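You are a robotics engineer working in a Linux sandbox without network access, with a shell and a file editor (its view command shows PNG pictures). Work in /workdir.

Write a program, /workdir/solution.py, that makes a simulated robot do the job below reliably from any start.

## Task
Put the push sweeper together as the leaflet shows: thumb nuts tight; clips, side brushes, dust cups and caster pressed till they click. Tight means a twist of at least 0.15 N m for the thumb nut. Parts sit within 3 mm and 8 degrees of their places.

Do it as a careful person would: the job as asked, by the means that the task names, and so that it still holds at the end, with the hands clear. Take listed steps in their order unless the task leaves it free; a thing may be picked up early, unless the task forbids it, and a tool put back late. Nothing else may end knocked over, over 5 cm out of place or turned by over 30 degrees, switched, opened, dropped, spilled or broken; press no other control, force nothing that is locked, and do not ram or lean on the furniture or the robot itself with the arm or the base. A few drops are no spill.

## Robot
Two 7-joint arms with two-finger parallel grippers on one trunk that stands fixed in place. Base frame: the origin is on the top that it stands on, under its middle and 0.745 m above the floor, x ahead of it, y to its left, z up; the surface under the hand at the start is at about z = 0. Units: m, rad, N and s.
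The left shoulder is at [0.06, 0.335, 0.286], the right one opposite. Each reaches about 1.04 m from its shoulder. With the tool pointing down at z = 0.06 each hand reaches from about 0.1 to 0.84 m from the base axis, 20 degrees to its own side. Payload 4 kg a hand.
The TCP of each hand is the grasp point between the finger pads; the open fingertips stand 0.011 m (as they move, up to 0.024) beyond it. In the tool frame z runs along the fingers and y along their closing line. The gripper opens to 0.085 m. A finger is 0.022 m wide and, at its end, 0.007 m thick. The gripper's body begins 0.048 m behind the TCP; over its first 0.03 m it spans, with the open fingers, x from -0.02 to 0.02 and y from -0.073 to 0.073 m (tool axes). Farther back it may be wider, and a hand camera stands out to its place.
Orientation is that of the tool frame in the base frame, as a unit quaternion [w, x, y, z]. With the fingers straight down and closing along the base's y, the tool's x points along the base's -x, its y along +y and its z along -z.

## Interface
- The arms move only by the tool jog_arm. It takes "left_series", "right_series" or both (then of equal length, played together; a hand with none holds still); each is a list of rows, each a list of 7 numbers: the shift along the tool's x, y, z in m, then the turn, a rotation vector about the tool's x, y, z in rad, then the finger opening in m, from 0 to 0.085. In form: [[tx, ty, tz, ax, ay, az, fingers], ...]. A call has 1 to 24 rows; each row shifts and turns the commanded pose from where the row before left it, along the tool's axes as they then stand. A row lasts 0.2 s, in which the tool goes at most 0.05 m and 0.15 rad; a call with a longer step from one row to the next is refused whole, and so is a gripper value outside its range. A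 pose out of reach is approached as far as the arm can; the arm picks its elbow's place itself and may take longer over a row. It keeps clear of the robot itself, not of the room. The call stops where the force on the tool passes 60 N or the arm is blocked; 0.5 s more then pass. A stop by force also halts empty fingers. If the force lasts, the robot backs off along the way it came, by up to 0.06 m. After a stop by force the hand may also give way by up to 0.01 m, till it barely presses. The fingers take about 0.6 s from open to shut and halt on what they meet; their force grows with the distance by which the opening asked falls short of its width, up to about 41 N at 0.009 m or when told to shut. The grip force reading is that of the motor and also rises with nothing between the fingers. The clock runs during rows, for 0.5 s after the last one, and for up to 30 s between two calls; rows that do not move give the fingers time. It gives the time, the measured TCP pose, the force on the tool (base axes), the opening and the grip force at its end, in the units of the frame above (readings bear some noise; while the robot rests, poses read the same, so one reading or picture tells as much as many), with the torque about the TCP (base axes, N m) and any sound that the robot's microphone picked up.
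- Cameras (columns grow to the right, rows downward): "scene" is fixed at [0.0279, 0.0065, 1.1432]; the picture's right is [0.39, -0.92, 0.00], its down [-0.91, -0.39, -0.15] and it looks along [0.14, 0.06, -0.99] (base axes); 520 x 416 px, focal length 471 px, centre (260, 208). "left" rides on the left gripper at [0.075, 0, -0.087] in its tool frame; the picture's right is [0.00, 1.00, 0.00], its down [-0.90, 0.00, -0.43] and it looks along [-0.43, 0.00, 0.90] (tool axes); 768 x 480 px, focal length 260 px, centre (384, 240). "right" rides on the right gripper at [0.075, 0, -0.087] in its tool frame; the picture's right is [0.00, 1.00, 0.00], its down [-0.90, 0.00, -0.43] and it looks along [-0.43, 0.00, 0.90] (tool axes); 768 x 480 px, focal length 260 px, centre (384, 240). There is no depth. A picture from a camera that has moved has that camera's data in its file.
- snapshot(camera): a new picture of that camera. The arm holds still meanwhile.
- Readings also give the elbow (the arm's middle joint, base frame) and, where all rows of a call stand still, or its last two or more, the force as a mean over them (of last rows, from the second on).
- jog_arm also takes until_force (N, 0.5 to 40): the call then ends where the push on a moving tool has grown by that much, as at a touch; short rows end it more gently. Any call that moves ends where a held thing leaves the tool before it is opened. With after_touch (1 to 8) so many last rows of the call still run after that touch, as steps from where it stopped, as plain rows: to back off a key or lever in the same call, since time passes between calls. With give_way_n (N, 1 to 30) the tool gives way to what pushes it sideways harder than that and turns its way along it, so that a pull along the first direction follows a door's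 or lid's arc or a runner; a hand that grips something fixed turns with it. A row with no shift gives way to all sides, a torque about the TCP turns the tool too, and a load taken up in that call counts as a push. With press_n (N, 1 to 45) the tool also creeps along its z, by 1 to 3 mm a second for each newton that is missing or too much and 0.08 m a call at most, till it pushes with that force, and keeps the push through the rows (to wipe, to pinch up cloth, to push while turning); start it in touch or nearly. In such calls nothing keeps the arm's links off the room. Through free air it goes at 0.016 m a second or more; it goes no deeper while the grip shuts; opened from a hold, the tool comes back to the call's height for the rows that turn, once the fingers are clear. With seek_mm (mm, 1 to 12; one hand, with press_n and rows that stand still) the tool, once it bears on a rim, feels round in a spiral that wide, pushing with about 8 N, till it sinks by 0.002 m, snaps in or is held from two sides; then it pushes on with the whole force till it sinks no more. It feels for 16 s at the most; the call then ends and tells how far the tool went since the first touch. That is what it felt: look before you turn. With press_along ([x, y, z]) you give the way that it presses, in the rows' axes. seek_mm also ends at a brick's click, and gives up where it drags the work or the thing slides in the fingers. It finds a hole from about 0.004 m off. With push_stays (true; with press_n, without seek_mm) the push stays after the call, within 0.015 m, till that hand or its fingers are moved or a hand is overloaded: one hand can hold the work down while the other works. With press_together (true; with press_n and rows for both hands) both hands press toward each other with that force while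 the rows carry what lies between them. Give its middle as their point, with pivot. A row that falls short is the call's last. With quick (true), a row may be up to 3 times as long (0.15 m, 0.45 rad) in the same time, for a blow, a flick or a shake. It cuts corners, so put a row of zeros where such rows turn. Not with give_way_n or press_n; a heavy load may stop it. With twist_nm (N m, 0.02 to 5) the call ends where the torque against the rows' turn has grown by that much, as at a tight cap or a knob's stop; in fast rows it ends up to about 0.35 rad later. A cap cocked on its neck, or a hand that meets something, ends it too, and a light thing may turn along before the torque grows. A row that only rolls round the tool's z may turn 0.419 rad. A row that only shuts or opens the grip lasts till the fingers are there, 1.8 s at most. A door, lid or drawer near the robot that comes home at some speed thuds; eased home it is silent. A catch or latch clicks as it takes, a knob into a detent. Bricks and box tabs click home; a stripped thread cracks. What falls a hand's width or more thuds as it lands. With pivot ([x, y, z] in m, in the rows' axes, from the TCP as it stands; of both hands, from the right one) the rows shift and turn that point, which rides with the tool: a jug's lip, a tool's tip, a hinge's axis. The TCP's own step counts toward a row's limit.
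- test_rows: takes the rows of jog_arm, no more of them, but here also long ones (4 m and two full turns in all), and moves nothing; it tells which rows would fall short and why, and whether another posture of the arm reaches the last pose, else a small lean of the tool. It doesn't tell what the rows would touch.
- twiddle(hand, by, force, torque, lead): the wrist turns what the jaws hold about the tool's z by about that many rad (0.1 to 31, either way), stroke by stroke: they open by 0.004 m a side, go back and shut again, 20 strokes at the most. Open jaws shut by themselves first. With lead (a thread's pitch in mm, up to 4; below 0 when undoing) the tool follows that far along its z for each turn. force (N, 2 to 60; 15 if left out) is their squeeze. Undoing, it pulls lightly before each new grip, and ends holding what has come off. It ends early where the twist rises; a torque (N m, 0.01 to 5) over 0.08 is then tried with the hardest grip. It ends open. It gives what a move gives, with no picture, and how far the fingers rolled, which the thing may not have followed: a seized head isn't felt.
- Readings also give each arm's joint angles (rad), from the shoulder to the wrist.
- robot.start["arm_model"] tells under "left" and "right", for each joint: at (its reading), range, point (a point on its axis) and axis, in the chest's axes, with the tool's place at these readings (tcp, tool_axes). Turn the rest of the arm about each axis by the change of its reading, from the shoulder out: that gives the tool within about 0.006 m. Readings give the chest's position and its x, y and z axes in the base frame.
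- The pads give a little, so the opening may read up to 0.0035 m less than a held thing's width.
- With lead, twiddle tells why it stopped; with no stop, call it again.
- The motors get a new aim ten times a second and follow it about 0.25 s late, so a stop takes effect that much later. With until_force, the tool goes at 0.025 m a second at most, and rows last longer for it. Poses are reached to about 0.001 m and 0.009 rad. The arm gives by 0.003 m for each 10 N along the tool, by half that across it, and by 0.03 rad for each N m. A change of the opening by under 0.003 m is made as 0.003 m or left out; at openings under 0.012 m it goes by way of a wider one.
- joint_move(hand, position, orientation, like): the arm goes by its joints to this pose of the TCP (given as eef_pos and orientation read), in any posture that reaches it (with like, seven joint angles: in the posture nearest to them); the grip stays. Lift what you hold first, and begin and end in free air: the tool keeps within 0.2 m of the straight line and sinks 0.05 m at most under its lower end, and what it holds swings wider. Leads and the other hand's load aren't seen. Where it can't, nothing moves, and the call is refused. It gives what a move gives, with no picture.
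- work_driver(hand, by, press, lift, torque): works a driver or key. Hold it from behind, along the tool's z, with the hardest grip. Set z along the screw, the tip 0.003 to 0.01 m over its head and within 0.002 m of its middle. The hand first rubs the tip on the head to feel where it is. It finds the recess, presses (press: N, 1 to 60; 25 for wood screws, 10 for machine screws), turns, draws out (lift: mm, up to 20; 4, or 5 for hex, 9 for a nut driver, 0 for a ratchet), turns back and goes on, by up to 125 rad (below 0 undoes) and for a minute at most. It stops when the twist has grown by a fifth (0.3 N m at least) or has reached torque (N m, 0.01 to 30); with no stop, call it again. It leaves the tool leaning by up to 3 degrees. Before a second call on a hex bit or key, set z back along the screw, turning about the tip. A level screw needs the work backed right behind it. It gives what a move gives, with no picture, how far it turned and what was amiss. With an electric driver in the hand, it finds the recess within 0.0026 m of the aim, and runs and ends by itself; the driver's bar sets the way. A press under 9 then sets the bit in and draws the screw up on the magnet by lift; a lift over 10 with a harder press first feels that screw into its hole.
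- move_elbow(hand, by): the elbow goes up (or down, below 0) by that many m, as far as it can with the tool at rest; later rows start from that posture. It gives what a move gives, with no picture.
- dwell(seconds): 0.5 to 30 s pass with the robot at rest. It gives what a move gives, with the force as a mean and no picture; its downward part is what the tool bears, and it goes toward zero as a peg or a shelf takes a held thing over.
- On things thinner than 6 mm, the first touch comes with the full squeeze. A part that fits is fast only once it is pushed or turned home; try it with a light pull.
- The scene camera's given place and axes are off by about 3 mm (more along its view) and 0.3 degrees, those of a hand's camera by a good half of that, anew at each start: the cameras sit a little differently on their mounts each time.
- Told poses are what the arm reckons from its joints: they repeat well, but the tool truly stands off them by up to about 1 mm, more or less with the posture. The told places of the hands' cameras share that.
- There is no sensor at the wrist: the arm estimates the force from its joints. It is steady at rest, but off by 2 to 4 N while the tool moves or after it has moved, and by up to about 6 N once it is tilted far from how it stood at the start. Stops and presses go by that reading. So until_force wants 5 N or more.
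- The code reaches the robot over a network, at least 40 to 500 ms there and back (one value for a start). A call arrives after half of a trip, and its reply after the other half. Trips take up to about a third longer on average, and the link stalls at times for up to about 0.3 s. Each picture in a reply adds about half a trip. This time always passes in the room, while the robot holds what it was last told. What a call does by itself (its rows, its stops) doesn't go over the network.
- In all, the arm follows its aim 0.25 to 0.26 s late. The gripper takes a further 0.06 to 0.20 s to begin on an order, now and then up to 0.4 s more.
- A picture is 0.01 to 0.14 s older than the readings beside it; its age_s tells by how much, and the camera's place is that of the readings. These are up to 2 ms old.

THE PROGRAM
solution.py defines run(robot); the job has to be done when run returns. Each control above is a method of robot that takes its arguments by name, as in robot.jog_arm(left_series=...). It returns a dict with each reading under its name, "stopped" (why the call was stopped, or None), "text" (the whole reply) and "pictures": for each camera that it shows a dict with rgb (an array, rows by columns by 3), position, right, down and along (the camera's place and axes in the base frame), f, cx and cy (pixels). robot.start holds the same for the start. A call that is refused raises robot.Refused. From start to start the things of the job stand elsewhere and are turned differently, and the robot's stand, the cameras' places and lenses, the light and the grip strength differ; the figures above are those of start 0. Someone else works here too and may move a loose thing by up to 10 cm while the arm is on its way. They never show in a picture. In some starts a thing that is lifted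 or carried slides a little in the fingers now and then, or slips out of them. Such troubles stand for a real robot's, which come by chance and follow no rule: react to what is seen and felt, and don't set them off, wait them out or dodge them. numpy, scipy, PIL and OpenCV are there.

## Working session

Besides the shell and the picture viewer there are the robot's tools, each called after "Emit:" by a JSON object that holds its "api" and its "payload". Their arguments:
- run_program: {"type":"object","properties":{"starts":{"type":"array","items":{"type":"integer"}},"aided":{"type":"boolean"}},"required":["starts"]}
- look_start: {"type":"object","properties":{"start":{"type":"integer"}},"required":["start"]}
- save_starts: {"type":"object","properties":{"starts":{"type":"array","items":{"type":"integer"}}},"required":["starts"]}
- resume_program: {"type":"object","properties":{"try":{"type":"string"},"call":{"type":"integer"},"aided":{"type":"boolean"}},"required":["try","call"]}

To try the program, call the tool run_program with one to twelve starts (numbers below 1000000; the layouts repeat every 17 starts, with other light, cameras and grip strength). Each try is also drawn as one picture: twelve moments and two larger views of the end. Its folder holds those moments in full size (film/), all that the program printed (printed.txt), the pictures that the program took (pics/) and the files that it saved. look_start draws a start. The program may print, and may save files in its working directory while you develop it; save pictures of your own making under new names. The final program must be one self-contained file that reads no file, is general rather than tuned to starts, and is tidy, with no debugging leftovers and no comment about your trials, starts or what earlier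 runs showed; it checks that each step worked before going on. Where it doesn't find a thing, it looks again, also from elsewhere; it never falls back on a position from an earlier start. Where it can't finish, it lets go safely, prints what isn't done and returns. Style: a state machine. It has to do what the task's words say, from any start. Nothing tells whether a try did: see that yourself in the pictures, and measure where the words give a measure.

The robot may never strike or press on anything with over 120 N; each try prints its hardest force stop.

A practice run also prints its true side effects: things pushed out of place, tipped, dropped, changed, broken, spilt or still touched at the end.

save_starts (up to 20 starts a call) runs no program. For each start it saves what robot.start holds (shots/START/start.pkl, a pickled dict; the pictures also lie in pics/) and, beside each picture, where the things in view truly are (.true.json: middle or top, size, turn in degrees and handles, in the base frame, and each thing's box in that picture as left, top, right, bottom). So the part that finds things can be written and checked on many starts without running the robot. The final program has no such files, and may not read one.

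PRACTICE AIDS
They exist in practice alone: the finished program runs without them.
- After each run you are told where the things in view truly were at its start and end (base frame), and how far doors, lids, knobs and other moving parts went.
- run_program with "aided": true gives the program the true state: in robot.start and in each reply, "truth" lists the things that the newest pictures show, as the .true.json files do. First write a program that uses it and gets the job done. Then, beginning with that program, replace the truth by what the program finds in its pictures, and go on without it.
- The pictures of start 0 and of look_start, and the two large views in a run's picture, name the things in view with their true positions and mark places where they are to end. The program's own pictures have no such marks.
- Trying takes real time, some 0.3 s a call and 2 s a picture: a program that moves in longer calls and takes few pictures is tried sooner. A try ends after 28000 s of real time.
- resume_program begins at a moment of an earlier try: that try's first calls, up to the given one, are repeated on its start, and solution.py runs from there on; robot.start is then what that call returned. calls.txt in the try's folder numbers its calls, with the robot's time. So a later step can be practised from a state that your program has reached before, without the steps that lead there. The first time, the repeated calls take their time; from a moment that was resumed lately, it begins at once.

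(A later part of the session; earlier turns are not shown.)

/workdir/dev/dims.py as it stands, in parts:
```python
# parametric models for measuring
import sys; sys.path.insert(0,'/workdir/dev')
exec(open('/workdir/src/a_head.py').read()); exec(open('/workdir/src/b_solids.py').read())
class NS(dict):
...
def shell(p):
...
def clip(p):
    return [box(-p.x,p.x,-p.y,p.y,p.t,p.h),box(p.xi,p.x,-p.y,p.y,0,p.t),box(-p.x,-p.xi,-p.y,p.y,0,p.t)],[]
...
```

View /workdir/v/a.png

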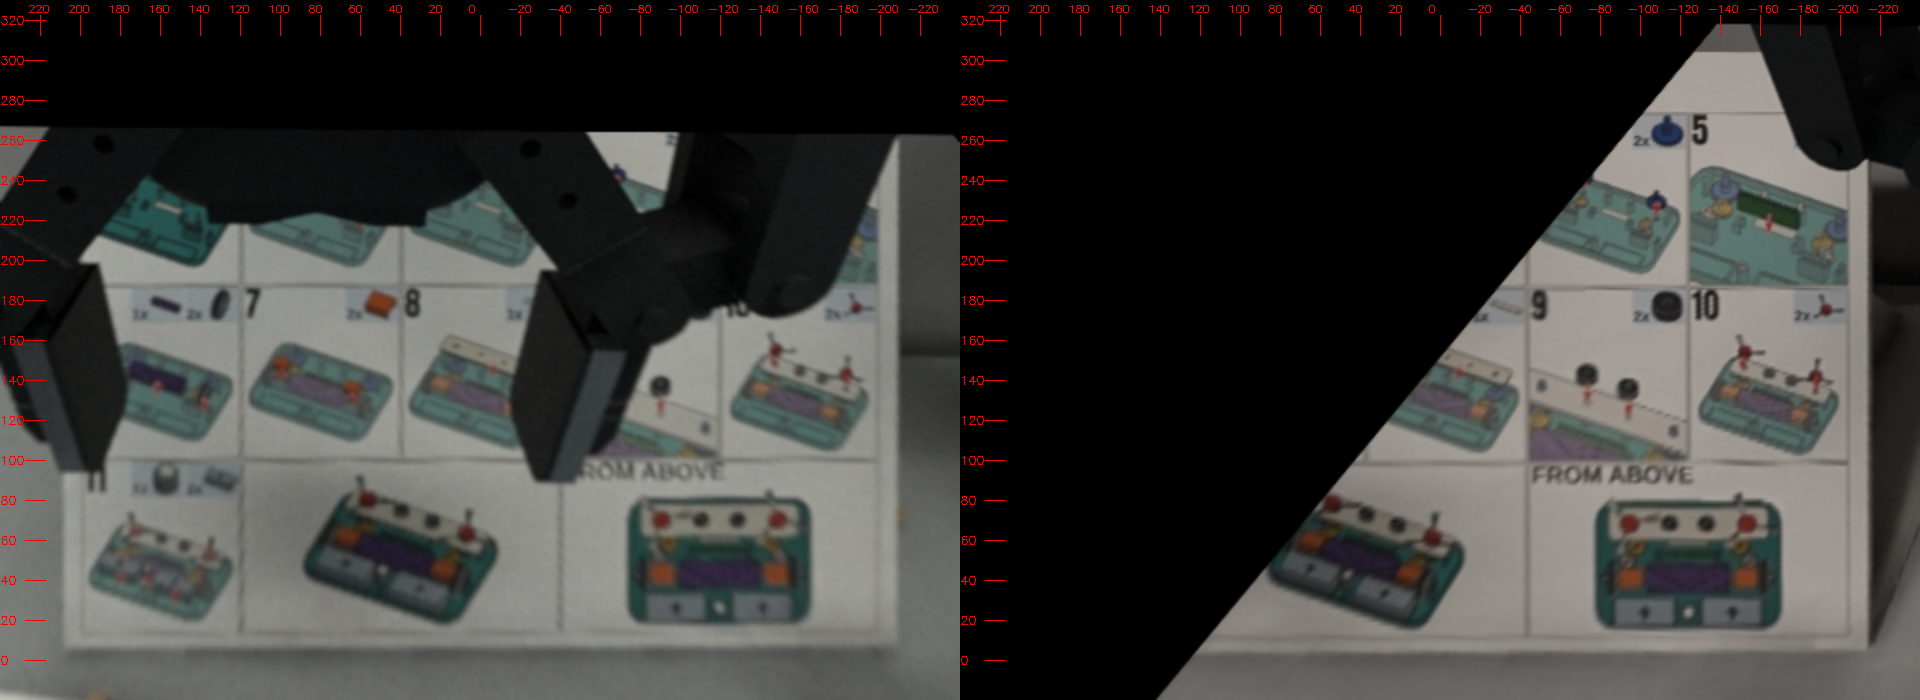

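```bash
cd /workdir; cp src/a_head.py dev/old_a_head.py; cp src/b_solids.py dev/old_b_solids.py; sed -i "s#/workdir/src/a_head.py#/workdir/dev/old_a_head.py#; s#/workdir/src/b_solids.py#/workdir/dev/old_b_solids.py#" dev/dims.py
cat > src/a_head.py <<'EOF'
"""Assembles the push sweeper, step by step as its leaflet shows."""
import math
from dataclasses import dataclass, field, replace
from functools import lru_cache

import cv2
import numpy as np
from scipy import ndimage
from scipy.spatial.transform import Rotation

MM = 0.001
DEG = math.pi / 180
EX, EY, EZ = np.eye(3)
DOWN = np.diag([-1.0, 1.0, -1.0])


# ---------------------------------------------------------------- rigid motions

def turn(vector):
    """The rotation matrix of a rotation vector."""
    return cv2.Rodrigues(np.asarray(vector, float))[0]


def turn_of(matrix):
    """The rotation vector of a rotation matrix or of a frame."""
    return Rotation.from_matrix(matrix[:3, :3]).as_rotvec()


def pose(place=(0, 0, 0), axes=np.eye(3)):
    result = np.eye(4)
    result[:3, :3], result[:3, 3] = axes, place
    return result


def spun(vector):
    return pose(axes=turn(vector))


def flat_pose(x, y, yaw, z=0.0):
    return pose((x, y, z), turn(EZ * yaw))


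def inverse(frame):
    return pose(-frame[:3, :3].T @ frame[:3, 3], frame[:3, :3].T)


def apply(frame, points):
    return np.asarray(points, float) @ frame[:3, :3].T + frame[:3, 3]


def shifted(frame, by):
    return pose(frame[:3, 3] + by, frame[:3, :3])


def nudged(frame, step, about):
    """The frame shifted by step[:3] and turned by step[3:] about a point."""
    spin = turn(step[3:])
    return pose(about + spin @ (frame[:3, 3] - about) + step[:3], spin @ frame[:3, :3])


def yaw_of(frame):
    return math.atan2(frame[1, 0], frame[0, 0])


def wrap(angle, period=math.tau):
    return (angle + period / 2) % period - period / 2


def norm(vector):
    return np.linalg.norm(vector, axis=-1)


def unit(vector):
    return vector / (norm(vector)[..., None] + 1e-12)


def angle_between(a, b):
    return math.acos(np.clip(unit(a) @ unit(b), -1, 1))


def aligning(a, b):
    """The least rotation that takes the direction a to the direction b."""
    axis = np.cross(a, b)
    if norm(axis) < 1e-9:
        axis = np.cross(a, EX if abs(unit(a)[0]) < 0.9 else EY)
    return turn(unit(axis) * angle_between(a, b))
EOF
cat > src/b_solids.py <<'EOF'


# ---------------------------------------------------------------- shapes (given in mm)

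class Solid:
    """A convex body between two outlines that have the same number of corners."""

    def __init__(self, foot, top):
        self.corners = np.vstack([foot, top]) * MM
        self.sides = len(foot)
        foot, top = self.corners[:self.sides], self.corners[self.sides:]
        along = np.roll(foot, -1, 0) - foot
        cap = unit(np.cross(along[0], along[1]))
        normals = np.vstack([unit(np.cross(along, top - foot)), cap, cap])
        anchors = np.vstack([foot, foot[0], top[0]])
        outward = np.sign(np.sum(normals * (anchors - self.corners.mean(0)), 1))
        self.normals = normals * outward[:, None]
        self.offsets = np.sum(self.normals * anchors, 1)

    def turned(self, vector):
        corners = self.corners @ turn(vector).T / MM
        return Solid(corners[:self.sides], corners[self.sides:])

    def edges(self):
        """Rows of: corner, corner, normal on one side, normal on the other side."""
        n, c, f = self.sides, self.corners, self.normals
        for i in range(n):
            j = (i + 1) % n
            yield c[i], c[j], f[i], f[n]
            yield c[n + i], c[n + j], f[i], f[n + 1]
            yield c[i], c[n + i], f[i], f[(i - 1) % n]


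def prism(outline, low, high, axis=2, top=None):
    """An outline drawn out along an axis."""
    def lifted(shape, level):
        return np.insert(np.asarray(shape, float), axis, level, 1)
    return Solid(lifted(outline, low), lifted(outline if top is None else top, high))


def rectangle(x0, x1, y0, y1):
    return [(x0, y0), (x1, y0), (x1, y1), (x0, y1)]


def circle(radius, x=0.0, y=0.0, sides=24):
    angles = np.arange(sides) * math.tau / sides
    return np.c_[x + radius * np.cos(angles), y + radius * np.sin(angles)]


def rounded(half_x, half_y, radius, steps):
    """A rectangle whose corners are rounded in so many steps."""
    points = []
    for k, (sx, sy) in enumerate([(1, 1), (-1, 1), (-1, -1), (1, -1)]):
        for angle in (k + np.linspace(0, 1, steps + 1)) * math.pi / 2:
            points.append((sx * (half_x - radius) + radius * math.cos(angle),
                           sy * (half_y - radius) + radius * math.sin(angle)))
    return np.array(points)


def box(x0, x1, y0, y1, z0, z1):
    return prism(rectangle(x0, x1, y0, y1), z0, z1)


def rod(radius, low, high, x=0.0, y=0.0, axis=2, top=None, sides=24):
    return prism(circle(radius, x, y, sides), low, high, axis,
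                 None if top is None else circle(top, x, y, sides))


def mark(outline, level, axis=2, facing=1):
    """The edges of a hole or of a print on a flat face."""
    corners = np.insert(np.asarray(outline, float), axis, level, 1) * MM
    normal = np.eye(3)[axis] * facing
    return [(a, b, normal, normal) for a, b in zip(corners, np.roll(corners, -1, 0))]


class Shape:
    """Solids and marks; with a spacing, points are strung along the edges that a picture may show."""

    def __init__(self, solids, marks=(), spacing=None):
        self.solids = solids
        self.corners = np.vstack([s.corners for s in solids])
        self.low, self.high = self.corners.min(0), self.corners.max(0)
        self.centre = (self.low + self.high) / 2
        self.radius = norm(self.corners - self.centre).max()
        self.normals = np.vstack([s.normals for s in solids]).astype(np.float32)
        self.offsets = np.concatenate([s.offsets for s in solids]).astype(np.float32)
        self.first_face = np.cumsum([0] + [len(s.offsets) for s in solids[:-1]])
        if spacing:
            self.string_points(marks, spacing * MM)

    def string_points(self, marks, spacing):
        lines = np.array([e for s in self.solids for e in s.edges()] + [e for m in marks for e in m])
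        counts = np.maximum(1, np.round(norm(lines[:, 1] - lines[:, 0]) / spacing)).astype(int)
        share = np.concatenate([(np.arange(n) + 0.5) / n for n in counts])[:, None]
        a, b, one, other = np.moveaxis(np.repeat(lines, counts, 0), 1, 0)
        points = a + (b - a) * share
        facing = np.sum(one * other, 1)
        beyond = [self.distance(points + 0.15 * MM * way) < 0
                  for way in (one - other, other - one, one + other)]
        is_mark = facing > 0.9999
        keep = is_mark | np.where(facing > 0.9, ~beyond[2], np.sum(beyond, 0) % 2 == 0)
        self.points, self.tangents = points[keep], unit(b - a)[keep]
        self.lengths = (norm(b - a) / np.repeat(counts, counts))[keep]
        self.one, self.other = one[keep], other[keep]
        self.sharp = (is_mark | (facing < 0.9))[keep]

    def distance(self, points, within=0.03):
        """At least how far the points are from the shape; below zero inside it."""
        result = np.maximum(self.low - points, points - self.high).max(1)
        near = np.flatnonzero(result < within)
        if len(near):
            beyond = points[near].astype(np.float32) @ self.normals.T - self.offsets
            result[near] = np.maximum(result[near], np.maximum.reduceat(beyond, self.first_face, 1).min(1))
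        return result

    def hides(self, eye, points, grow=-0.05 * MM):
        """Which of the points lie behind the shape, seen from the eye (all in its own frame)."""
        rays = points - eye
        lengths = norm(rays)
        nearest = np.clip(rays @ (self.centre - eye) / lengths ** 2, 0, 1)
        near = np.flatnonzero(norm(eye + rays * nearest[:, None] - self.centre) < self.radius + 2 * abs(grow))
        gap = (self.offsets + grow - self.normals @ eye).astype(np.float32)
        result = np.zeros(len(points), bool)
        for chunk in np.array_split(near, 1 + len(near) * len(gap) // 500000) if len(near) else ():
            rate = rays[chunk].astype(np.float32) @ self.normals.T
            rate[np.abs(rate) < 1e-9] = 1e-9
            meet = gap / rate
            enters = np.maximum.reduceat(np.where(rate < 0, meet, 0), self.first_face, 1)
            leaves = np.minimum.reduceat(np.where(rate > 0, meet, 2), self.first_face, 1)
            result[chunk] = ((enters < leaves) & (enters < 1 - 0.3 * MM / lengths[chunk, None])).any(1)
        return result

    def in_sight(self, eye):
        """The numbers of the edge points that the eye (in the shape's frame) can see."""
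        to_eye = eye - self.points
        one, other = np.sum(to_eye * self.one, 1) > 0, np.sum(to_eye * self.other, 1) > 0
        chosen = np.flatnonzero((one != other) | (self.sharp & one))
        return chosen[~self.hides(eye, self.points[chosen])]


@dataclass(eq=False)
class Thing:
    """A shape somewhere in the room."""
    shape: Shape
    frame: np.ndarray

    @property
    def centre(self):
        return apply(self.frame, self.shape.centre)

    @property
    def corners(self):
        return apply(self.frame, self.shape.corners)

    def at(self, frame):
        return replace(self, frame=frame)

    def distance(self, points, within=0.03):
        return self.shape.distance(apply(inverse(self.frame), points), within)

    def hides(self, eye, points, grow):
        back = inverse(self.frame)
        return self.shape.hides(apply(back, eye), apply(back, points), grow)
EOF
cat > src/c_shapes.py <<'EOF'


# ---------------------------------------------------------------- the sweeper's parts
# The shell's frame lies on the table under its middle, with x toward the gears.

def shell_shape():
    outer, inner = rounded(95, 137, 30, 3), rounded(92.3, 134.3, 27.3, 3)
    solids = [prism(inner, 0, 4.2), rod(8, 4.2, 30, -69), rod(4, 30, 39, -69)]
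    solids += [prism([outer[i - 1], outer[i], inner[i], inner[i - 1]], 0, 20) for i in range(len(outer))]
    for s in (1, -1):
        for x, y in ((6, 90), (28.4, 76), (61.1, 86.5)):
            solids += [rod(6.2, 4.2, 11, x, s * y), rod(3, 11, 27, x, s * y)]
        solids += [rod(7, 4.2, 31.5, 61.1, s * 27), rod(3, 31.5, 45.7, 61.1, s * 27),
                   box(49.1, 73.1, s * 110.5, s * 115.5, 4.2, 31.5)]
        for y0, y1 in ((65, 104), (120.5, 128)):
            solids.append(box(-22.45, -15.55, s * y0, s * y1, 4.2, 28.1))
            for k in (1, -1):
                cheek = [(9, 4.2), (9, 37.2), (5.75, 37.2), (3.45, 34.1), (3.45, 4.2)]
                solids.append(prism([(k * x - 19, z) for x, z in cheek], s * y0, s * y1, 1))
        solids += [box(-22.45, -15.55, s * y, s * (y + 2), 28.1, 34.2) for y in (75, 94)]
        solids += [box(7.1, 24.4, s * 46.55, s * 50.35, 4.2, 20)]
        solids += [box(x, x + 2.8, s * 39.1, s * 46.55, 4.2, 20) for x in (7.1, 21.6)]
        solids += [box(-84.8, -51.1, s * y, s * (y + 2.8), 4.2, 14) for y in (17.5, 108.6)]
        solids += [box(x, x + 2.15, s * 20, s * 100, 4.2, top) for x, top in ((-48.15, 9), (-91.8, 12))]
    return Shape(solids, [mark(rectangle(29, 45, -30, 30), 4.4)], 2.5)


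def gear_shape(teeth, radius, shaft=None):
    tooth = prism([(radius - 0.5, -1), (radius + 3.8, -0.4), (radius + 3.8, 0.4), (radius - 0.5, 1)], 0, 8)
    solids = [rod(radius, 0, 8), rod(7, 8, 20)] + [tooth.turned(EZ * k * math.tau / teeth) for k in range(teeth)]
    if shaft:
        return Shape(solids + [rod(5, 20, shaft)], [], 1.5)
    return Shape(solids, [mark(circle(3.35), 20), mark(circle(3.35), 0, facing=-1)], 1.5)


def comb_shape():
    teeth = [box(-2, 2, y - 1.4, y + 1.4, 28, 37) for y in range(-42, 43, 6)]
    return Shape([box(-5, 5, -46, 46, 0, 28)] + teeth, [], 2)


def roller_shape():
    return Shape([rod(21.5, -60.5, 60.5, axis=1), rod(3, -74, -60.5, axis=1), rod(3, 60.5, 74, axis=1)], [], 2)


def wheel_shape():
    return Shape([rod(26, -6.2, 5, axis=1, sides=32), rod(3, -14.5, -6.2, axis=1), rod(3, 5, 14.5, axis=1)], [], 1.5)


def clip_shape():
    legs = [box(x, x + 3.6, -17, 17, 0, 11.5) for x in (-13.3, 9.7)]
    return Shape([box(-13.3, 13.3, -17, 17, 11.5, 16)] + legs, [], 1.5)


def cover_shape():
    holes = [mark(circle(radius, 0, s * y), level, facing=facing) for s in (1, -1)
             for radius, y in ((3.7, 27), (5.9, 86.5)) for level, facing in ((6, 1), (0, -1))]
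    return Shape([prism(rounded(23, 117, 8, 4), 0, 6)], holes, 2)


def nut_shape():
    return Shape([rod(12.6, 0, 16)], [mark(circle(3.4), 16), mark(circle(3.4), 0, facing=-1)], 1.5)


def brush_shape():
    bristles = prism(rectangle(-2.2, 2.2, 5, 7), 12.9, 45.7, 0, rectangle(-6.1, 6.1, 14.4, 16.4))
    return Shape([rod(13.9, 0, 15)] + [bristles.turned(EZ * k * math.tau / 3) for k in range(3)], [], 1.5)


def caster_shape():
    return Shape([rod(11, 0, 18), rod(11, 18, 19.5, top=9), rod(7, 19.5, 23, top=5.8),
                  rod(5.8, 23, 26.5, top=2.4)], [], 1.5)


def cup_shape():
    arrow = [(-10.8, -3.65), (-1.3, -3.65), (-1.3, -10.7), (10.7, 0), (-1.3, 10.7), (-1.3, 3.65), (-10.8, 3.65)]
    mouth = mark(rectangle(-40.8, 40.8, 7.5, 31.5), 20, 0)
    return Shape([box(-20, 20, -43.4, 43.4, 0, 34)], [mark(arrow, 34), mouth], 2)


SHELL = shell_shape()
SHELL_BULK = Shape([prism(rounded(95, 137, 30, 3), 0, 20), box(-90, 85, -128, 128, 20, 58)])

# The leaflet's frame lies on the table under its lower edge, with x pointing away behind it.
LEAFLET_FACE = spun(-60 * DEG * EY)
LEAFLET = Shape([prism([(0, 0), (152, 265), (158, 265), (193, 0)], -213, 213, 1)])
LEAFLET_SHEET = Shape([box(6, 304, -210, 210, -1, 0)], [], 6)
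LEAFLET_DRAWINGS = ([(218, y) for y in range(-160, 161, 80)] + [(133, y) for y in (-160, 0, 80, 160)]
                    + [(45, 160), (50, 40), (50, -120)])
EOF
cat > src/d_robot.py <<'EOF'


# ---------------------------------------------------------------- the robot's body

FULL_OPEN = 0.085
CAMERA = pose((0.075, 0, -0.0874), turn(EY * -0.4445) @ turn(EZ * math.pi / 2))
FOCAL, PICTURE_SIZE = 260.0, np.array([768, 480])
POLE = Thing(Shape([rod(50, 0, 90, sides=12), box(-110, 70, -34, 34, 86, 122),
                    prism(circle(22, sides=8), 100, 700, top=circle(22, -145, sides=8)),
                    box(-220, 20, -110, 110, 700, 950)]), np.eye(4))


def tip_reach(opening):
    """How far the fingertips stand beyond the TCP; they swing on links 57.5 mm long."""
    return math.sqrt(0.0575 ** 2 - (opening / 2 - 0.0057) ** 2) - 0.033


@lru_cache(maxsize=None)
def hand_shape(opening_mm):
    """The gripper as its camera sees it, in the tool's frame."""
    half, tip = opening_mm / 2, tip_reach(opening_mm * MM) / MM
    links = np.float32([(half + 1, tip - 38), (half + 15, tip - 37), (half + 32, tip - 46),
                        (70, -80), (70, -105), (5, -105), (5, -75)])
    solids = [box(-17, 17, -32, 32, -105, -54), rod(39, -160, -100, sides=12)]
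    for s in (1, -1):
        solids += [box(-11, 11, s * half, s * (half + 7.5), tip - 38, tip),
                   box(-9, 9, s * (half + 7), s * (half + 13), tip - 45, tip - 6.5),
                   prism(cv2.convexHull(links)[:, 0] * (s, 1), -19.5, 19.5, 0)]
    return Shape(solids)


@lru_cache(maxsize=None)
def hand_beads(opening_mm):
    """Balls (x, y, z, radius) that fill the gripper, in the tool's frame."""
    half, tip = opening_mm / 2, tip_reach(opening_mm * MM) / MM
    finger = [(x, half + y, tip - 0.5, 0.5) for x in (-10.5, -3.5, 3.5, 10.5) for y in (0.5, 7)]
    finger += [(x, half + 3.75, tip - z, 3.75) for x in (-7.5, 0, 7.5) for z in (4, 11, 18, 26)]
    finger += [(x, half + y, tip - z, r) for x in (-4.5, 4.5) for y, z, r in ((9, 10, 4), (11, 20, 7))]
    finger += [(0, half + 14, tip - 33, 12), (0, half + 17, tip - 48, 18), (0, 50, -62, 22), (0, 50, -88, 22)]
    body = [(0, 0, -72, 20), (0, 0, -95, 30), (0, 0, -122, 42), (-42, 0, -103, 28), (79, 0, -98, 28),
            (52, 22, -152, 36), (52, -22, -152, 36)]
    return np.vstack([finger, np.multiply(finger, (1, -1, 1, 1)), body]) * MM


@lru_cache(maxsize=None)
def link_shape(length_mm, radius_mm):
    return Shape([rod(radius_mm, -0.8 * radius_mm, length_mm + 0.8 * radius_mm, sides=10)])


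def link(start, end, radius_mm):
    return Thing(link_shape(round(norm(end - start) / 0.01) * 10, radius_mm), pose(start, aligning(EZ, end - start)))


class Chain:
    """One arm's kinematics, from the model that the robot gives."""

    # the joints between which balls are strung, the share of the way for each ball, their radius
    LIMBS = ((1, 3, (0.3, 0.47, 0.65, 0.82, 1), 0.066), (3, 5, (0.2, 0.4, 0.6, 0.8), 0.056),
             (5, 6, (0, 0.4, 0.75), 0.05))

    def __init__(self, start, side):
        model, chest = start["arm_model"][side], np.array(start["chest position"])
        self.zero, self.limits = np.array(model["at"]), np.array(model["range"])
        self.points, self.axes = np.array(model["point"]) + chest, unit(np.array(model["axis"]))
        self.tool = pose(model["tcp"] + chest, Rotation.from_matrix(np.transpose(model["tool_axes"])).as_matrix())
        points, tools = self.forward(np.zeros((1, 7)))
        self.shoulder = np.r_[points[0, 0, :2], points[0, 1, 2]]
        self.upper, self.fore, self.hand = np.diff([*points[0, [1, 3, 5], 2], tools[0, 2, 3]])
        self.sideways = tools[0, 1, 3] - self.shoulder[1]

    def forward(self, postures):
        """The joints' places and the tool's frame for each row of joint angles."""
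        axes, place = np.eye(3)[None], np.zeros((len(postures), 3))
        points = []
        for point, axis, angles in zip(self.points, self.axes, (postures - self.zero).T):
            points.append(axes @ point + place)
            axes = axes @ Rotation.from_rotvec(angles[:, None] * axis).as_matrix()
            place = points[-1] - axes @ point
        frames = np.tile(np.eye(4), (len(postures), 1, 1))
        frames[:, :3, :3], frames[:, :3, 3] = axes, place
        return np.stack(points, 1), frames @ self.tool

    def solve(self, tools):
        """Joint angles with the elbow straight up, and how far (rad) they are inside the joints' ranges."""
        wrist = tools[:, :3, 3] - self.hand * tools[:, :3, 2] - self.shoulder
        out = np.sqrt(np.maximum(wrist[:, 0] ** 2 + wrist[:, 1] ** 2 - self.sideways ** 2, 1e-6))
        heading = np.arctan2(wrist[:, 1], wrist[:, 0]) - np.arctan2(self.sideways, out)
        bend = (out ** 2 + wrist[:, 2] ** 2 - self.upper ** 2 - self.fore ** 2) / (2 * self.upper * self.fore)
        elbow = np.arccos(np.clip(bend, -1, 1))
        lift = np.arctan2(out, wrist[:, 2]) - np.arctan2(self.fore * np.sin(elbow),
                                                         self.upper + self.fore * np.cos(elbow))
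        forearm = Rotation.from_euler("ZY", np.c_[heading, lift + elbow]).as_matrix()
        rest = forearm.transpose(0, 2, 1) @ tools[:, :3, :3] @ turn(EZ * math.pi)
        sign = np.where(rest[:, 0, 2] < 0, -1, 1)
        postures = np.c_[-heading, lift, 0 * lift, elbow, np.arctan2(sign * rest[:, 1, 2], sign * rest[:, 0, 2]),
                         sign * np.arccos(np.clip(rest[:, 2, 2], -1, 1)),
                         np.arctan2(sign * rest[:, 2, 1], -sign * rest[:, 2, 0])]
        slack = np.minimum(postures - self.limits[:, 0], self.limits[:, 1] - postures)
        slack[:, 3] = np.minimum(slack[:, 3], elbow - 0.25)
        slack[:, 6] -= 0.1
        return postures, np.minimum(slack.min(1), 3 * (out - 0.12))

    def beads(self, postures, opening):
        """The centres (posture, ball, xyz) and the radii of balls that fill the arm and its hand."""
        points, tools = self.forward(postures)
        hand = hand_beads(round(opening / MM))
        centres = [points[:, [a]] + (points[:, [b]] - points[:, [a]]) * np.reshape(shares, (1, -1, 1))
                   for a, b, shares, _ in self.LIMBS]
        centres.append(hand[:, :3] @ tools[:, :3, :3].transpose(0, 2, 1) + tools[:, None, :3, 3])
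        radii = [radius for _, _, shares, radius in self.LIMBS for _ in shares]
        return np.concatenate(centres, 1), np.r_[radii, hand[:, 3]]

    def column(self):
        return link(self.shoulder * (1, 1, 0), self.shoulder, 52)

    def limbs(self, posture):
        points = self.forward(posture[None])[0][0]
        return [link(points[1], points[3], 68), link(points[3], points[5], 60), link(points[5], points[6], 50)]
EOF
cat > dev/build.py <<'EOF'
import sys,glob
parts=sorted(glob.glob('/workdir/src/*.py'))
def source(extra=()): return ''.join(open(p).read() for p in parts)+''.join('\n\n'+open('/workdir/dev/'+e).read() for e in extra)
if __name__=='__main__': open('/workdir/solution.py','w').write(source(sys.argv[1:]))
EOF
cat > dev/lib.py <<'EOF'
import sys,json,glob,pickle,time
sys.path.insert(0,'/workdir/dev')
import build as _b
for _p in _b.parts: exec(compile(open(_p).read(),_p,'exec'))
np.set_printoptions(precision=3,suppress=True,linewidth=200)
def start_of(s): return pickle.load(open(f'/workdir/shots/{s}/start.pkl','rb'))
def grid(ims,cols):
    h=max(i.shape[0] for i in ims);w=max(i.shape[1] for i in ims);W=np.zeros((h*((len(ims)+cols-1)//cols),w*cols,3),np.uint8)
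    for k,i in enumerate(ims): W[k//cols*h:k//cols*h+i.shape[0],k%cols*w:k%cols*w+i.shape[1]]=i
    return W
def save(ims,cols,name='a'): cv2.imwrite(f'/workdir/v/{name}.png',grid(ims,cols)[...,::-1])
def load_pic(f):
    c=json.load(open(f.replace('.png','.json')));c={k:np.array(v) if isinstance(v,list) else v for k,v in c.items()};c['rgb']=cv2.imread(f)[...,::-1];return c
EOF
cd dev; python - <<'EOF'
import time;t=time.time()
from lib import *
print(time.time()-t, len(SHELL.points), len(SHELL.offsets))
print(CAMERA)
for s in (0,6):
  st=start_of(s)
  for side in ('left','right'):
    c=Chain(st,side);print(c.shoulder,c.upper,c.fore,c.hand,c.sideways)
    rng=np.random.default_rng(0);T=np.array([pose(rng.uniform([0,-.6,0],[.7,.6,.4]),turn(EZ*rng.uniform(-3,3))@turn(EY*rng.uniform(-.8,.8))@DOWN) for i in range(500)])
    q,sl=c.solve(T);_,F=c.forward(q);ok=sl>0
    print(ok.sum(),np.abs(F-T)[ok][:,:3,3].max(),np.abs(F-T)[ok][:,:3,:3].max(), c.beads(q,0.05)[0].shape)
    p=st['pictures'][side];w,x,y,z=st[side+'_orientation'];tool=pose(st[side+'_eef_pos'],Rotation.from_quat([x,y,z,w]).as_matrix())
    print((inverse(tool)@pose(p['position'],np.c_[p['right'],p['down'],p['along']])-CAMERA)[:3].ravel()*1000)
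EOF
```

```text
0.8407833576202393 6840 782
[[ 0.    -0.903 -0.43   0.075]
 [ 1.     0.     0.     0.   ]
 [ 0.    -0.43   0.903 -0.087]
 [ 0.     0.     0.     1.   ]]
[0.06  0.33  0.286] 0.4207562041108086 0.3143899020962122 0.30949999345441315 -0.0012720560183804852
269 0.00041128568501602736 0.0001748110629611055 (500, 75, 3)
[ 0.1    0.326 -0.793 -0.9    0.    -0.1    0.5    0.3   -0.5   -0.793 -0.326 -0.3  ]
[ 0.06  -0.33   0.286] 0.42075170013670227 0.314302693818022 0.30950027291592086 0.0012913801423161675
289 1.6171640978642574 1.9999863011229047 (500, 75, 3)
[-0.303 -0.036  0.111 -0.074  0.    -0.9    1.1   -0.2   -1.399  0.111  0.036  0.15 ]
[0.06  0.33  0.286] 0.4207944479069102 0.3143792528507072 0.3095001572864666 -0.0013357668381384635
269 0.0005193409871497856 0.0002538188678380482 (500, 75, 3)
[ 1.401 -0.035  0.211  0.023 -0.001  1.405  0.161 -0.95   0.499  0.211  0.036 -0.35 ]
[ 0.06  -0.33   0.286] 0.4208432575216688 0.3143868626971169 0.30950015477068726 0.0012235708129765266
290 1.6175062113781182 1.9999861412842108 (500, 75, 3)
[ 0.9    0.586 -1.199  0.174  0.     0.9    0.2    0.1    0.102 -1.199 -0.586  0.45 ]
```

```bash
cd /workdir; python - <<'EOF'
s=open('src/d_robot.py').read()
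s=s.replace("""        self.sideways = tools[0, 1, 3] - self.shoulder[1]
""","""        turned = [self.forward(np.eye(7)[[k]] * 0.1)[1][0] @ inverse(tools[0]) for k in range(7)]
        self.senses = np.sign([turn_of(frame).sum() for frame in turned])
""")
s=s.replace("""        out = np.sqrt(np.maximum(wrist[:, 0] ** 2 + wrist[:, 1] ** 2 - self.sideways ** 2, 1e-6))
        heading = np.arctan2(wrist[:, 1], wrist[:, 0]) - np.arctan2(self.sideways, out)
""","""        out, heading = norm(wrist[:, :2]), np.arctan2(wrist[:, 1], wrist[:, 0])
""")
s=s.replace("np.c_[-heading, lift,","np.c_[heading, lift,")
s=s.replace("-sign * rest[:, 2, 0])]\n","-sign * rest[:, 2, 0])] * self.senses\n")
s=s.replace("CAMERA = pose((0.075, 0, -0.0874)","CAMERA = pose((0.075, 0, -0.0874)")
open('src/d_robot.py','w').write(s)
EOF
cd dev; python - <<'EOF'
from lib import *
for s in (0,6):
  st=start_of(s)
  for side in ('left','right'):
    c=Chain(st,side);print(c.senses, c.forward(np.zeros((1,7)))[1][0][:3].ravel(), c.limits.T)
    rng=np.random.default_rng(0);T=np.array([pose(rng.uniform([0,-.6,0],[.7,.6,.4]),turn(EZ*rng.uniform(-3,3))@turn(EY*rng.uniform(-.8,.8))@DOWN) for i in range(500)])
    q,sl=c.solve(T);_,F=c.forward(q);ok=sl>0
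    print(ok.sum(),np.abs(F-T)[ok][:,:3,3].max(),np.abs(F-T)[ok][:,:3,:3].max(), c.beads(q,0.05)[0].shape)
EOF
```

```text
[-1.  1.  1.  1.  1.  1.  1.] [-1.    -0.     0.     0.06   0.    -1.     0.     0.329  0.     0.     1.     1.331] [[-3.054 -2.199 -3.054  0.035 -3.054 -2.042 -3.054]
 [ 3.054  2.199  3.054  2.531  3.054  2.042  3.054]]
268 0.0013751015420006563 0.00017477259471526674 (500, 75, 3)
[ 1.  1. -1.  1. -1.  1. -1.] [-1.     0.     0.     0.06  -0.    -1.    -0.    -0.329  0.    -0.     1.     1.331] [[-3.054 -2.199 -3.054  0.035 -3.054 -2.042 -3.054]
 [ 3.054  2.199  3.054  2.531  3.054  2.042  3.054]]
289 0.0013946701960275143 0.00014802164589111655 (500, 75, 3)
[-1.  1.  1.  1.  1.  1.  1.] [-1.    -0.    -0.     0.06   0.    -1.     0.     0.329 -0.     0.     1.     1.33 ] [[-3.054 -2.199 -3.054  0.035 -3.054 -2.042 -3.054]
 [ 3.054  2.199  3.054  2.531  3.054  2.042  3.054]]
268 0.0014406327372616795 0.0002538138134502788 (500, 75, 3)
[ 1.  1. -1.  1. -1.  1. -1.] [-1.     0.     0.     0.06  -0.    -1.    -0.    -0.329  0.    -0.     1.     1.33 ] [[-3.054 -2.199 -3.054  0.035 -3.054 -2.042 -3.054]
 [ 3.054  2.199  3.054  2.531  3.054  2.042  3.054]]
290 0.00143755176805117 0.0001681095129825172 (500, 75, 3)
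```

```bash
cd /workdir; cat > src/e_views.py <<'EOF'


# ---------------------------------------------------------------- pictures, and fitting shapes to them

class Viewpoint:
    """A hand camera's place, with the things that block its sight."""

    def __init__(self, frame, blockers):
        self.frame, self.blockers = frame, blockers
        self.focal, self.middle = FOCAL, PICTURE_SIZE / 2 - 0.5

    @property
    def eye(self):
        return self.frame[:3, 3]

    def project(self, points):
        local = apply(inverse(self.frame), points)
        return local[..., :2] / np.maximum(local[..., 2:], 0.01) * self.focal + self.middle

    def on_level(self, pixels, level):
        """Where the rays through these pixels meet a level plane."""
        rays = np.insert((pixels - self.middle) / self.focal, 2, 1, -1) @ self.frame[:3, :3].T
        return self.eye + rays * (level - self.eye[2]) / np.minimum(rays[..., 2:], -0.05)

    def shows(self, points, others=(), grow=1.5 * MM):
        pixels = self.project(points)
        ahead = (points - self.eye) @ self.frame[:3, 2] > 0.02
        result = ahead & ((pixels > 3) & (pixels < PICTURE_SIZE - 4)).all(1)
        for things, margin in ((self.blockers, grow), (others, -0.1 * MM)):
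            for thing in things:
                result[result] = ~thing.hides(self.eye, points[result], margin)
        return result


class View(Viewpoint):
    """A picture, with its colours taken relative to the grey of the table."""

    def __init__(self, picture, mount, blockers):
        axes = Rotation.from_matrix(np.c_[picture["right"], picture["down"], picture["along"]]).as_matrix()
        self.told = pose(picture["position"], axes)
        super().__init__(self.told @ mount, blockers)
        self.focal, self.middle = picture["f"], np.array([picture["cx"], picture["cy"]]) - 0.5
        image = cv2.GaussianBlur(picture["rgb"].astype(np.float32), (0, 0), 0.6)
        self.image = image / self.grey_of(image)
        soft = np.log(cv2.GaussianBlur(self.image, (0, 0), 1) + 0.15)
        self.tint = soft[..., [0, 2]] - soft[..., [1]]
        self.light = 0.4 + 0.6 * cv2.GaussianBlur(self.image.mean(2), (0, 0), 6)
        self.grain = np.median(norm(np.diff(self.image[:240], axis=1)))
        self.edge_maps = None

    @staticmethod
    def grey_of(image):
        pixels = cv2.resize(image, None, fx=0.125, fy=0.125, interpolation=cv2.INTER_AREA).reshape(-1, 3) + 1
        pixels = pixels[pixels.sum(1) > 0.5 * np.percentile(pixels.sum(1), 80)]
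        grey = np.ones(3, np.float32)
        for spread in (0.35, 0.2, 0.12):
            tint = np.ptp(np.log(pixels / grey), axis=1)
            grey = np.median(pixels[tint <= max(spread, np.percentile(tint, 10))], 0)
        return grey

    def sample(self, layer, pixels):
        column, row = np.clip(np.round(pixels), 0, PICTURE_SIZE - 1).astype(int).T
        return layer[row.T, column.T]

    def strength(self, slope, light):
        """0 for a change of colour that may be grain, up to 1 for a clear edge."""
        return np.clip((slope - 1.2 * self.grain) / (0.11 * light), 0, 1)

    def nearest_edges(self, pixels, normals, reach):
        """How far along its normal each pixel has to go to an edge, and that edge's strength."""
        steps = np.arange(-reach - 1, reach + 1.01, 0.5)
        profile = 0
        for aside in (-1, 0, 1):
            line = (pixels + aside * normals[:, ::-1] * (1, -1))[:, None] + normals[:, None] * steps[:, None]
            profile = profile + cv2.remap(self.image, line.astype(np.float32), None, cv2.INTER_LINEAR,
                                          borderMode=cv2.BORDER_REPLICATE) / 3
        slope = norm(profile[:, 2:] - profile[:, :-2])
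        strength = self.strength(slope, self.sample(self.light, pixels)[:, None])[:, 1:-1]
        before, here, after, steps = slope[:, :-2], slope[:, 1:-1], slope[:, 2:], steps[2:-2]
        strength = strength * ((here > before) & (here >= after))
        best = np.arange(len(pixels)), np.argmax(strength * np.exp(-1.4 * (steps / reach) ** 2), 1)
        bow = np.minimum(before[best] - 2 * here[best] + after[best], -1e-6)
        return steps[best[1]] + np.clip(0.25 * (before[best] - after[best]) / bow, -0.5, 0.5), strength[best]

    def edges_facing(self):
        """Maps of the edges' strength, one for each of eight directions of their normal."""
        if self.edge_maps is None:
            right, down = (cv2.Sobel(self.image, -1, *order, scale=1 / 8) for order in ((1, 0), (0, 1)))
            slopes = [norm(right * math.cos(a) + down * math.sin(a)) for a in np.arange(8) * math.pi / 8]
            maps = [self.strength(slopes[k] - slopes[k - 4], 2 * self.light) for k in range(8)]
            self.edge_maps = np.array([cv2.GaussianBlur(m.astype(np.float32), (0, 0), 0.7) for m in maps])
        return self.edge_maps


class Outline:
    """The points on a thing's edges that a view shows."""

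    def __init__(self, view, thing, others=(), most=2500):
        self.view, shape = view, thing.shape
        facing = shape.in_sight(apply(inverse(thing.frame), view.eye))
        facing = facing[::1 + len(facing) // most]
        chosen = facing[view.shows(apply(thing.frame, shape.points[facing]), others)]
        self.share = len(chosen) / max(len(facing), 1)
        self.points, self.steps = shape.points[chosen], shape.tangents[chosen] * shape.lengths[chosen, None]

    def __len__(self):
        return len(self.points)

    def drawn(self, frame):
        """Pixels, normals and the lengths of edge (px) that they stand for."""
        pixels = self.view.project(apply(frame, self.points))
        along = (self.view.project(apply(frame, self.points + 0.1 * self.steps)) - pixels) * 10
        return pixels, unit(along)[:, ::-1] * (1, -1), np.minimum(norm(along), 4)

    def misfit(self, frame, reach, about):
        """Gaps to the picture's edges (px), their weights, and their rates for shifts and turns about a point."""
        pixels, normals, lengths = self.drawn(frame)
        gaps, strength = self.view.nearest_edges(pixels, normals, reach)
        points = apply(frame, self.points)
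        local = apply(inverse(self.view.frame), points)
        pull = np.c_[normals, -np.sum(normals * local[:, :2], 1) / local[:, 2]] * self.view.focal / local[:, 2:]
        pull = pull @ self.view.frame[:3, :3].T
        return gaps, strength * lengths / 3, np.c_[pull, np.cross(points - about, pull)]

    def agreement(self, frame):
        """The share of the outline that lies on edges of the picture."""
        if len(self) < 8:
            return 0.0
        pixels, normals, lengths = self.drawn(frame)
        gaps, strength = self.view.nearest_edges(pixels, normals, 2)
        return float(lengths @ (strength * np.exp(-0.5 * (gaps / 0.8) ** 2)) / lengths.sum())


def robust_step(gaps, weights, rates, stiffness, so_far, scale):
    """The step that closes the gaps, disregarding odd ones, against springs that pull back to the first guess."""
    step = np.zeros(rates.shape[1])
    for _ in range(5):
        trust = weights / (1 + ((gaps - rates @ step) / scale) ** 2) ** 2
        step = np.linalg.solve(rates.T @ (rates * trust[:, None]) + np.diag(stiffness),
                               rates.T @ (trust * gaps) - stiffness * so_far)
    return step


def leeway(shifts_mm, turns_deg):
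    return np.r_[np.multiply(shifts_mm, MM), np.multiply(turns_deg, DEG)] + 1e-7


ON_TABLE = leeway((20, 20, 0), (0, 0, 20))


def fit(view, thing, free=ON_TABLE, axes=np.eye(3), others=(), reaches=(4, 3, 2, 2)):
    """Moves a thing onto the picture's edges, within a leeway along and about these axes.

    Returns its new frame and how well it agrees with the picture.
    """
    outline, frame, about = Outline(view, thing, others), thing.frame, thing.centre
    if len(outline) < 8:
        return frame, 0.0
    basis, moved = np.kron(np.eye(2), axes), np.zeros(6)
    for reach in reaches:
        gaps, weights, rates = outline.misfit(frame, reach, about)
        moved = moved + robust_step(gaps, weights, rates @ basis, free ** -2, moved, 0.3 * reach)
        frame = nudged(thing.frame, basis @ moved, about)
    return frame, outline.agreement(frame)


def sweep(view, thing, yaws, reach, others=()):
    """Turns a thing on the table and slides it over the picture by up to reach px; gives its best frame."""
    maps, centre = view.edges_facing(), thing.centre
    span = np.arange(-reach, reach + 1, 1 + reach // 10)
    shifts = np.stack(np.meshgrid(span, span), -1).reshape(-1, 2)
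    best, best_frame, outline, outline_yaw = -1, thing.frame, None, math.inf
    for yaw in yaws:
        frame = nudged(thing.frame, np.r_[0, 0, 0, 0, 0, yaw], centre)
        if abs(yaw - outline_yaw) > 20 * DEG:
            outline, outline_yaw = Outline(view, thing.at(frame), others, 300), yaw
        if len(outline) < 8:
            continue
        pixels, normals, lengths = outline.drawn(frame)
        facing = np.round(np.arctan2(normals[:, 1], normals[:, 0]) * 8 / math.pi).astype(int) % 8
        spots = np.clip(np.round(pixels).astype(int)[:, None] + shifts, 0, PICTURE_SIZE - 1)
        scores = lengths @ maps[facing[:, None], spots[..., 1], spots[..., 0]] / lengths.sum()
        if scores.max() > best:
            best = scores.max()
            best_frame = shifted(frame, view.on_level(view.project(centre) + shifts[scores.argmax()], centre[2]) - centre)
    return best_frame


def calibrate(views, shell, mount):
    """Fits a camera's seat on its hand together with the shell, from views of it that are turned differently."""
    frame, about, moved = shell.frame, shell.centre, np.zeros(12)
    stiffness = np.r_[leeway((20, 20, 0.3), (0.1, 0.1, 10)), leeway((3, 3, 3), (0.4, 0.4, 0.4))] ** -2
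    outlines = [o for o in (Outline(view, shell) for view in views) if len(o) > 50]
    seat = mount
    for reach in (5, 4, 3, 3, 2, 2, 2):
        terms = []
        for outline in outlines:
            view = outline.view
            gaps, weights, rates = outline.misfit(frame, reach, about)
            about_eye = rates[:, 3:] + np.cross(about - view.eye, rates[:, :3])
            axes = view.frame[:3, :3]
            terms.append((gaps, weights, np.c_[rates, -rates[:, :3] @ axes, -about_eye @ axes]))
        moved = moved + robust_step(*map(np.concatenate, zip(*terms)), stiffness, moved, 0.3 * reach)
        frame, seat = nudged(shell.frame, moved[:6], about), mount @ nudged(np.eye(4), moved[6:], np.zeros(3))
        for view in views:
            view.frame = view.told @ seat
    return seat, min(outline.agreement(frame) for outline in outlines)


# ---------------------------------------------------------------- finding the shell and the leaflet

def table_grid(step):
    return np.mgrid[-0.4:0.9:step, -0.95:0.95:step, 0:1].reshape(3, -1).T, np.mgrid[-0.4:0.9:step, -0.95:0.95:step].shape[1:]


def find_shell(views):
    """The shell's frame and its agreement, from the teal that the views show on the table."""
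    step = 0.006
    cells, size = table_grid(step)
    cells[:, 2] = 0.012
    votes = np.zeros(len(cells), np.float32)
    for view in views:
        shown = np.flatnonzero(view.shows(cells))
        red, blue = view.sample(view.tint, view.project(cells[shown])).T
        votes[shown] += np.where((red < -0.25) & (blue > red + 0.15) & (blue < 0.15), 1, -1)
    votes = np.sign(votes).reshape(size)
    around = np.mgrid[-33:34, -33:34].reshape(2, -1).T * step
    best = -math.inf
    for yaw in np.arange(0, 180, 4) * DEG:
        beyond = (np.abs(around @ turn(EZ * yaw)[:2, :2]) - (0.095, 0.137)).max(1).reshape(67, 67)
        scores = cv2.filter2D(votes, -1, np.float32((beyond < 0) * 2.0 - (beyond < 0.025)))
        if scores.max() > best:
            best, guess = scores.max(), flat_pose(*cells[scores.argmax(), :2], yaw)
    view = max(views, key=lambda v: v.shows(apply(guess, SHELL.points[::20])).sum())
    trials = [sweep(view, Thing(SHELL, guess @ spun(EZ * flip)), np.arange(-6, 7, 1.5) * DEG, 9) for flip in (0, math.pi)]
    return max((fit(view, Thing(SHELL, frame)) for frame in trials), key=lambda result: result[1])


def find_leaflet(views, shell):
    """The leaflet's frame and how well its drawings are seen there; it stands somewhere beyond the shell."""
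    inked = [(s + ds, y + dy, 0) for s, y in LEAFLET_DRAWINGS for ds in (-8, 8) for dy in (-16, 0, 16)]
    blank = [(s, y, 0) for s in (9, 97, 169, 262, 290) for y in range(-200, 201, 40)]
    blank += [(s, y, 0) for s in (45, 133, 218) for y in (-250, -210, 210, 250)]
    spots = apply(LEAFLET_FACE, np.array(inked + blank) * MM)
    worth = np.r_[np.ones(len(inked)), np.full(len(blank), -len(inked) / len(blank))]
    colours = []
    for view in views:
        colourful = np.clip((norm(view.tint) - 0.1) / 0.1, 0, 1)
        pixels = np.mgrid[0:PICTURE_SIZE[1]:4, 0:PICTURE_SIZE[0]:4].reshape(2, -1)[::-1].T
        rays = np.insert((pixels - view.middle) / view.focal, 2, 1, 1)
        clear = view.shows(apply(view.frame, 0.25 * rays)).reshape(PICTURE_SIZE[::-1] // 4)
        clear = cv2.resize(clear.astype(np.float32), tuple(PICTURE_SIZE))
        colours.append((cv2.GaussianBlur(colourful, (0, 0), 2) - 0.4) * clear)

    def scores(places, yaw):
        points = places[:, None] + spots @ turn(EZ * yaw).T
        return sum(view.sample(colour, view.project(points)) for view, colour in zip(views, colours)) @ worth

    heading = math.atan2(*shell[1::-1, 3]) if shell[:2, 0] @ shell[:2, 3] < 0 else yaw_of(shell)
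    frame = flat_pose(*shell[:2, 3], heading) @ pose((0.27, 0, 0))
    for (depth, width, sway), step in (((0.15, 0.3, 36), 0.015), ((0.02, 0.02, 6), 0.004)):
        places = apply(frame, np.mgrid[-depth:depth:step, -width:width:step, 0:1].reshape(3, -1).T)
        yaws = yaw_of(frame) + np.linspace(-sway, sway, 13) * DEG
        table = np.array([scores(places, yaw) for yaw in yaws])
        k, j = np.unravel_index(table.argmax(), table.shape)
        frame = flat_pose(*places[j, :2], yaws[k])
    return frame, table.max() / len(inked)
EOF
cd dev; cat >> lib.py <<'EOF'
def tool_of(st,side):
    w,x,y,z=st[side+'_orientation'];return pose(st[side+'_eef_pos'],Rotation.from_quat([x,y,z,w]).as_matrix())
def start_views(st):
    ch={s:Chain(st,s) for s in('left','right')};B=[POLE]
    for s,c in ch.items(): B+=[c.column(),Thing(hand_shape(85),tool_of(st,s))]
    out=[]
    for s,o in (('left','right'),('right','left')):
        v=View(st['pictures'][s],np.eye(4),B+ch[s].limbs(np.array(st[s+'_joint angles']))[:2]+ch[o].limbs(np.array(st[o+'_joint angles'])));out.append(v)
    return out
def canvas(v,scale=1): return cv2.resize(np.clip(v.image*130,0,255).astype(np.uint8),None,fx=scale,fy=scale,interpolation=cv2.INTER_CUBIC)
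def dots(im,v,thing,scale=1,col=(255,0,0),others=(),r=8,off=(0,0)):
    o=Outline(v,thing,others)
    if len(o):
        for q in (o.drawn(thing.frame)[0]-off+0.5)*scale-0.5: cv2.circle(im,tuple((q*16).astype(int).tolist()),r,col,-1,cv2.LINE_AA,4)
def truth(s,name):
    th={}
    for f in glob.glob(f'/workdir/shots/{s}/pics/*.true.json'):
        for t in json.load(open(f))['things']:
            if t['name']==name: th[tuple(t['centre'])]=t
    return list(th.values())
EOF
cat > t1.py <<'EOF'
from lib import *
ims=[]
for s in list(range(18))+[23,34,40,500000,999999]:
    t=time.time();vs=start_views(start_of(s));t1=time.time();f,a=find_shell(vs);t2=time.time();tr=truth(s,'sweeper shell')[0]
    lf,la=find_leaflet(vs,f)
    print(s,((f[:2,3]-tr['centre'][:2])*1000).round(1),round(wrap(yaw_of(f)-(tr['yaw']+90)*DEG)/DEG,1),round(a,2),'leaf',(inverse(f)@lf)[:2,3],round((yaw_of(lf)-yaw_of(f))/DEG),round(la,2),np.round([t1-t,t2-t1,time.time()-t2],1),[round(float(v.grain),3) for v in vs])
    for v in vs:
        im=canvas(v);dots(im,v,Thing(LEAFLET_SHEET,lf@LEAFLET_FACE),r=24);ims.append(cv2.resize(im,None,fx=0.33,fy=0.33,interpolation=cv2.INTER_AREA))
save(ims,8)
EOF
python t1.py
```

```text
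0 [ 0.6 -1.6] -0.2 0.82 leaf [0.206 0.071] -2 0.69 [0.1 0.8 0.4] [0.013, 0.016]
1 [ 2.1 -2.5] 0.4 0.68 leaf [0.199 0.041] -4 0.83 [0.1 0.8 0.4] [0.013, 0.017]
2 [-0.5 -1.7] 0.1 0.86 leaf [ 0.199 -0.037] -3 0.59 [0.1 0.9 0.4] [0.008, 0.011]
3 [ 2.8 -0.6] 0.1 0.83 leaf [0.199 0.064] 0 0.71 [0.1 0.8 0.3] [0.008, 0.02]
4 [-0.1  1.3] -0.0 0.75 leaf [0.248 0.064] -1 0.43 [0.1 0.6 0.3] [0.014, 0.011]
5 [1.4 1.9] -0.2 0.84 leaf [ 0.21  -0.031] 2 0.73 [0.1 0.7 0.3] [0.009, 0.009]
6 [ 1.  -2.2] 0.4 0.61 leaf [0.218 0.016] 3 0.62 [0.1 0.6 0.3] [0.019, 0.017]
7 [-2.5 -0.6] -0.3 0.78 leaf [ 0.21  -0.034] 3 0.65 [0.1 0.9 0.4] [0.007, 0.015]
8 [1.6 2.4] -0.1 0.75 leaf [0.205 0.018] -3 0.75 [0.1 0.9 0.4] [0.012, 0.009]
9 [ 2.2 -5. ] -0.2 0.67 leaf [0.2   0.086] -3 0.77 [0.1 0.8 0.4] [0.009, 0.014]
10 [-0.1 -2.8] 0.3 0.6 leaf [ 0.202 -0.068] 1 0.76 [0.1 0.9 0.4] [0.01, 0.015]
11 [10.2  1. ] -4.7 0.52 leaf [ 0.214 -0.09 ] 5 0.76 [0.1 0.7 0.4] [0.013, 0.009]
12 [3.7 3. ] -1.2 0.53 leaf [0.221 0.015] 2 0.58 [0.1 0.8 0.4] [0.011, 0.009]
13 [0.7 1.1] -0.7 0.68 leaf [0.255 0.019] -1 0.69 [0.1 0.9 0.4] [0.016, 0.011]
14 [0.6 2.3] -0.3 0.85 leaf [ 0.21  -0.011] 0 0.45 [0.1 0.8 0.4] [0.015, 0.009]
15 [-0.7  1.7] -0.0 0.6 leaf [ 0.214 -0.   ] -1 0.48 [0.1 0.8 0.4] [0.018, 0.014]
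16 [-4.6 -0.5] -0.0 0.84 leaf [ 0.214 -0.004] 3 0.7 [0.1 0.8 0.4] [0.014, 0.008]
17 [ 1.6 -1.9] -0.3 0.78 leaf [0.21  0.071] -2 0.59 [0.1 0.8 0.4] [0.01, 0.008]
23 [ 3.7 -5.5] 0.1 0.38 leaf [0.218 0.02 ] 3 0.48 [0.1 0.8 0.4] [0.018, 0.026]
34 [ 2.6 -2.4] -0.2 0.73 leaf [0.206 0.071] -1 0.67 [0.1 0.9 0.4] [0.01, 0.016]
40 [ 2.8 -0.5] 0.3 0.84 leaf [0.214 0.011] 5 0.55 [0.1 0.9 0.4] [0.022, 0.014]
500000 [-0.8  1.8] -0.5 0.7 leaf [0.255 0.019] -1 0.74 [0.1 0.8 0.4] [0.013, 0.011]
999999 [-3.1 -0.6] -0.0 0.68 leaf [0.209 0.022] -4 0.78 [0.1 0.9 0.5] [0.013, 0.015]
```

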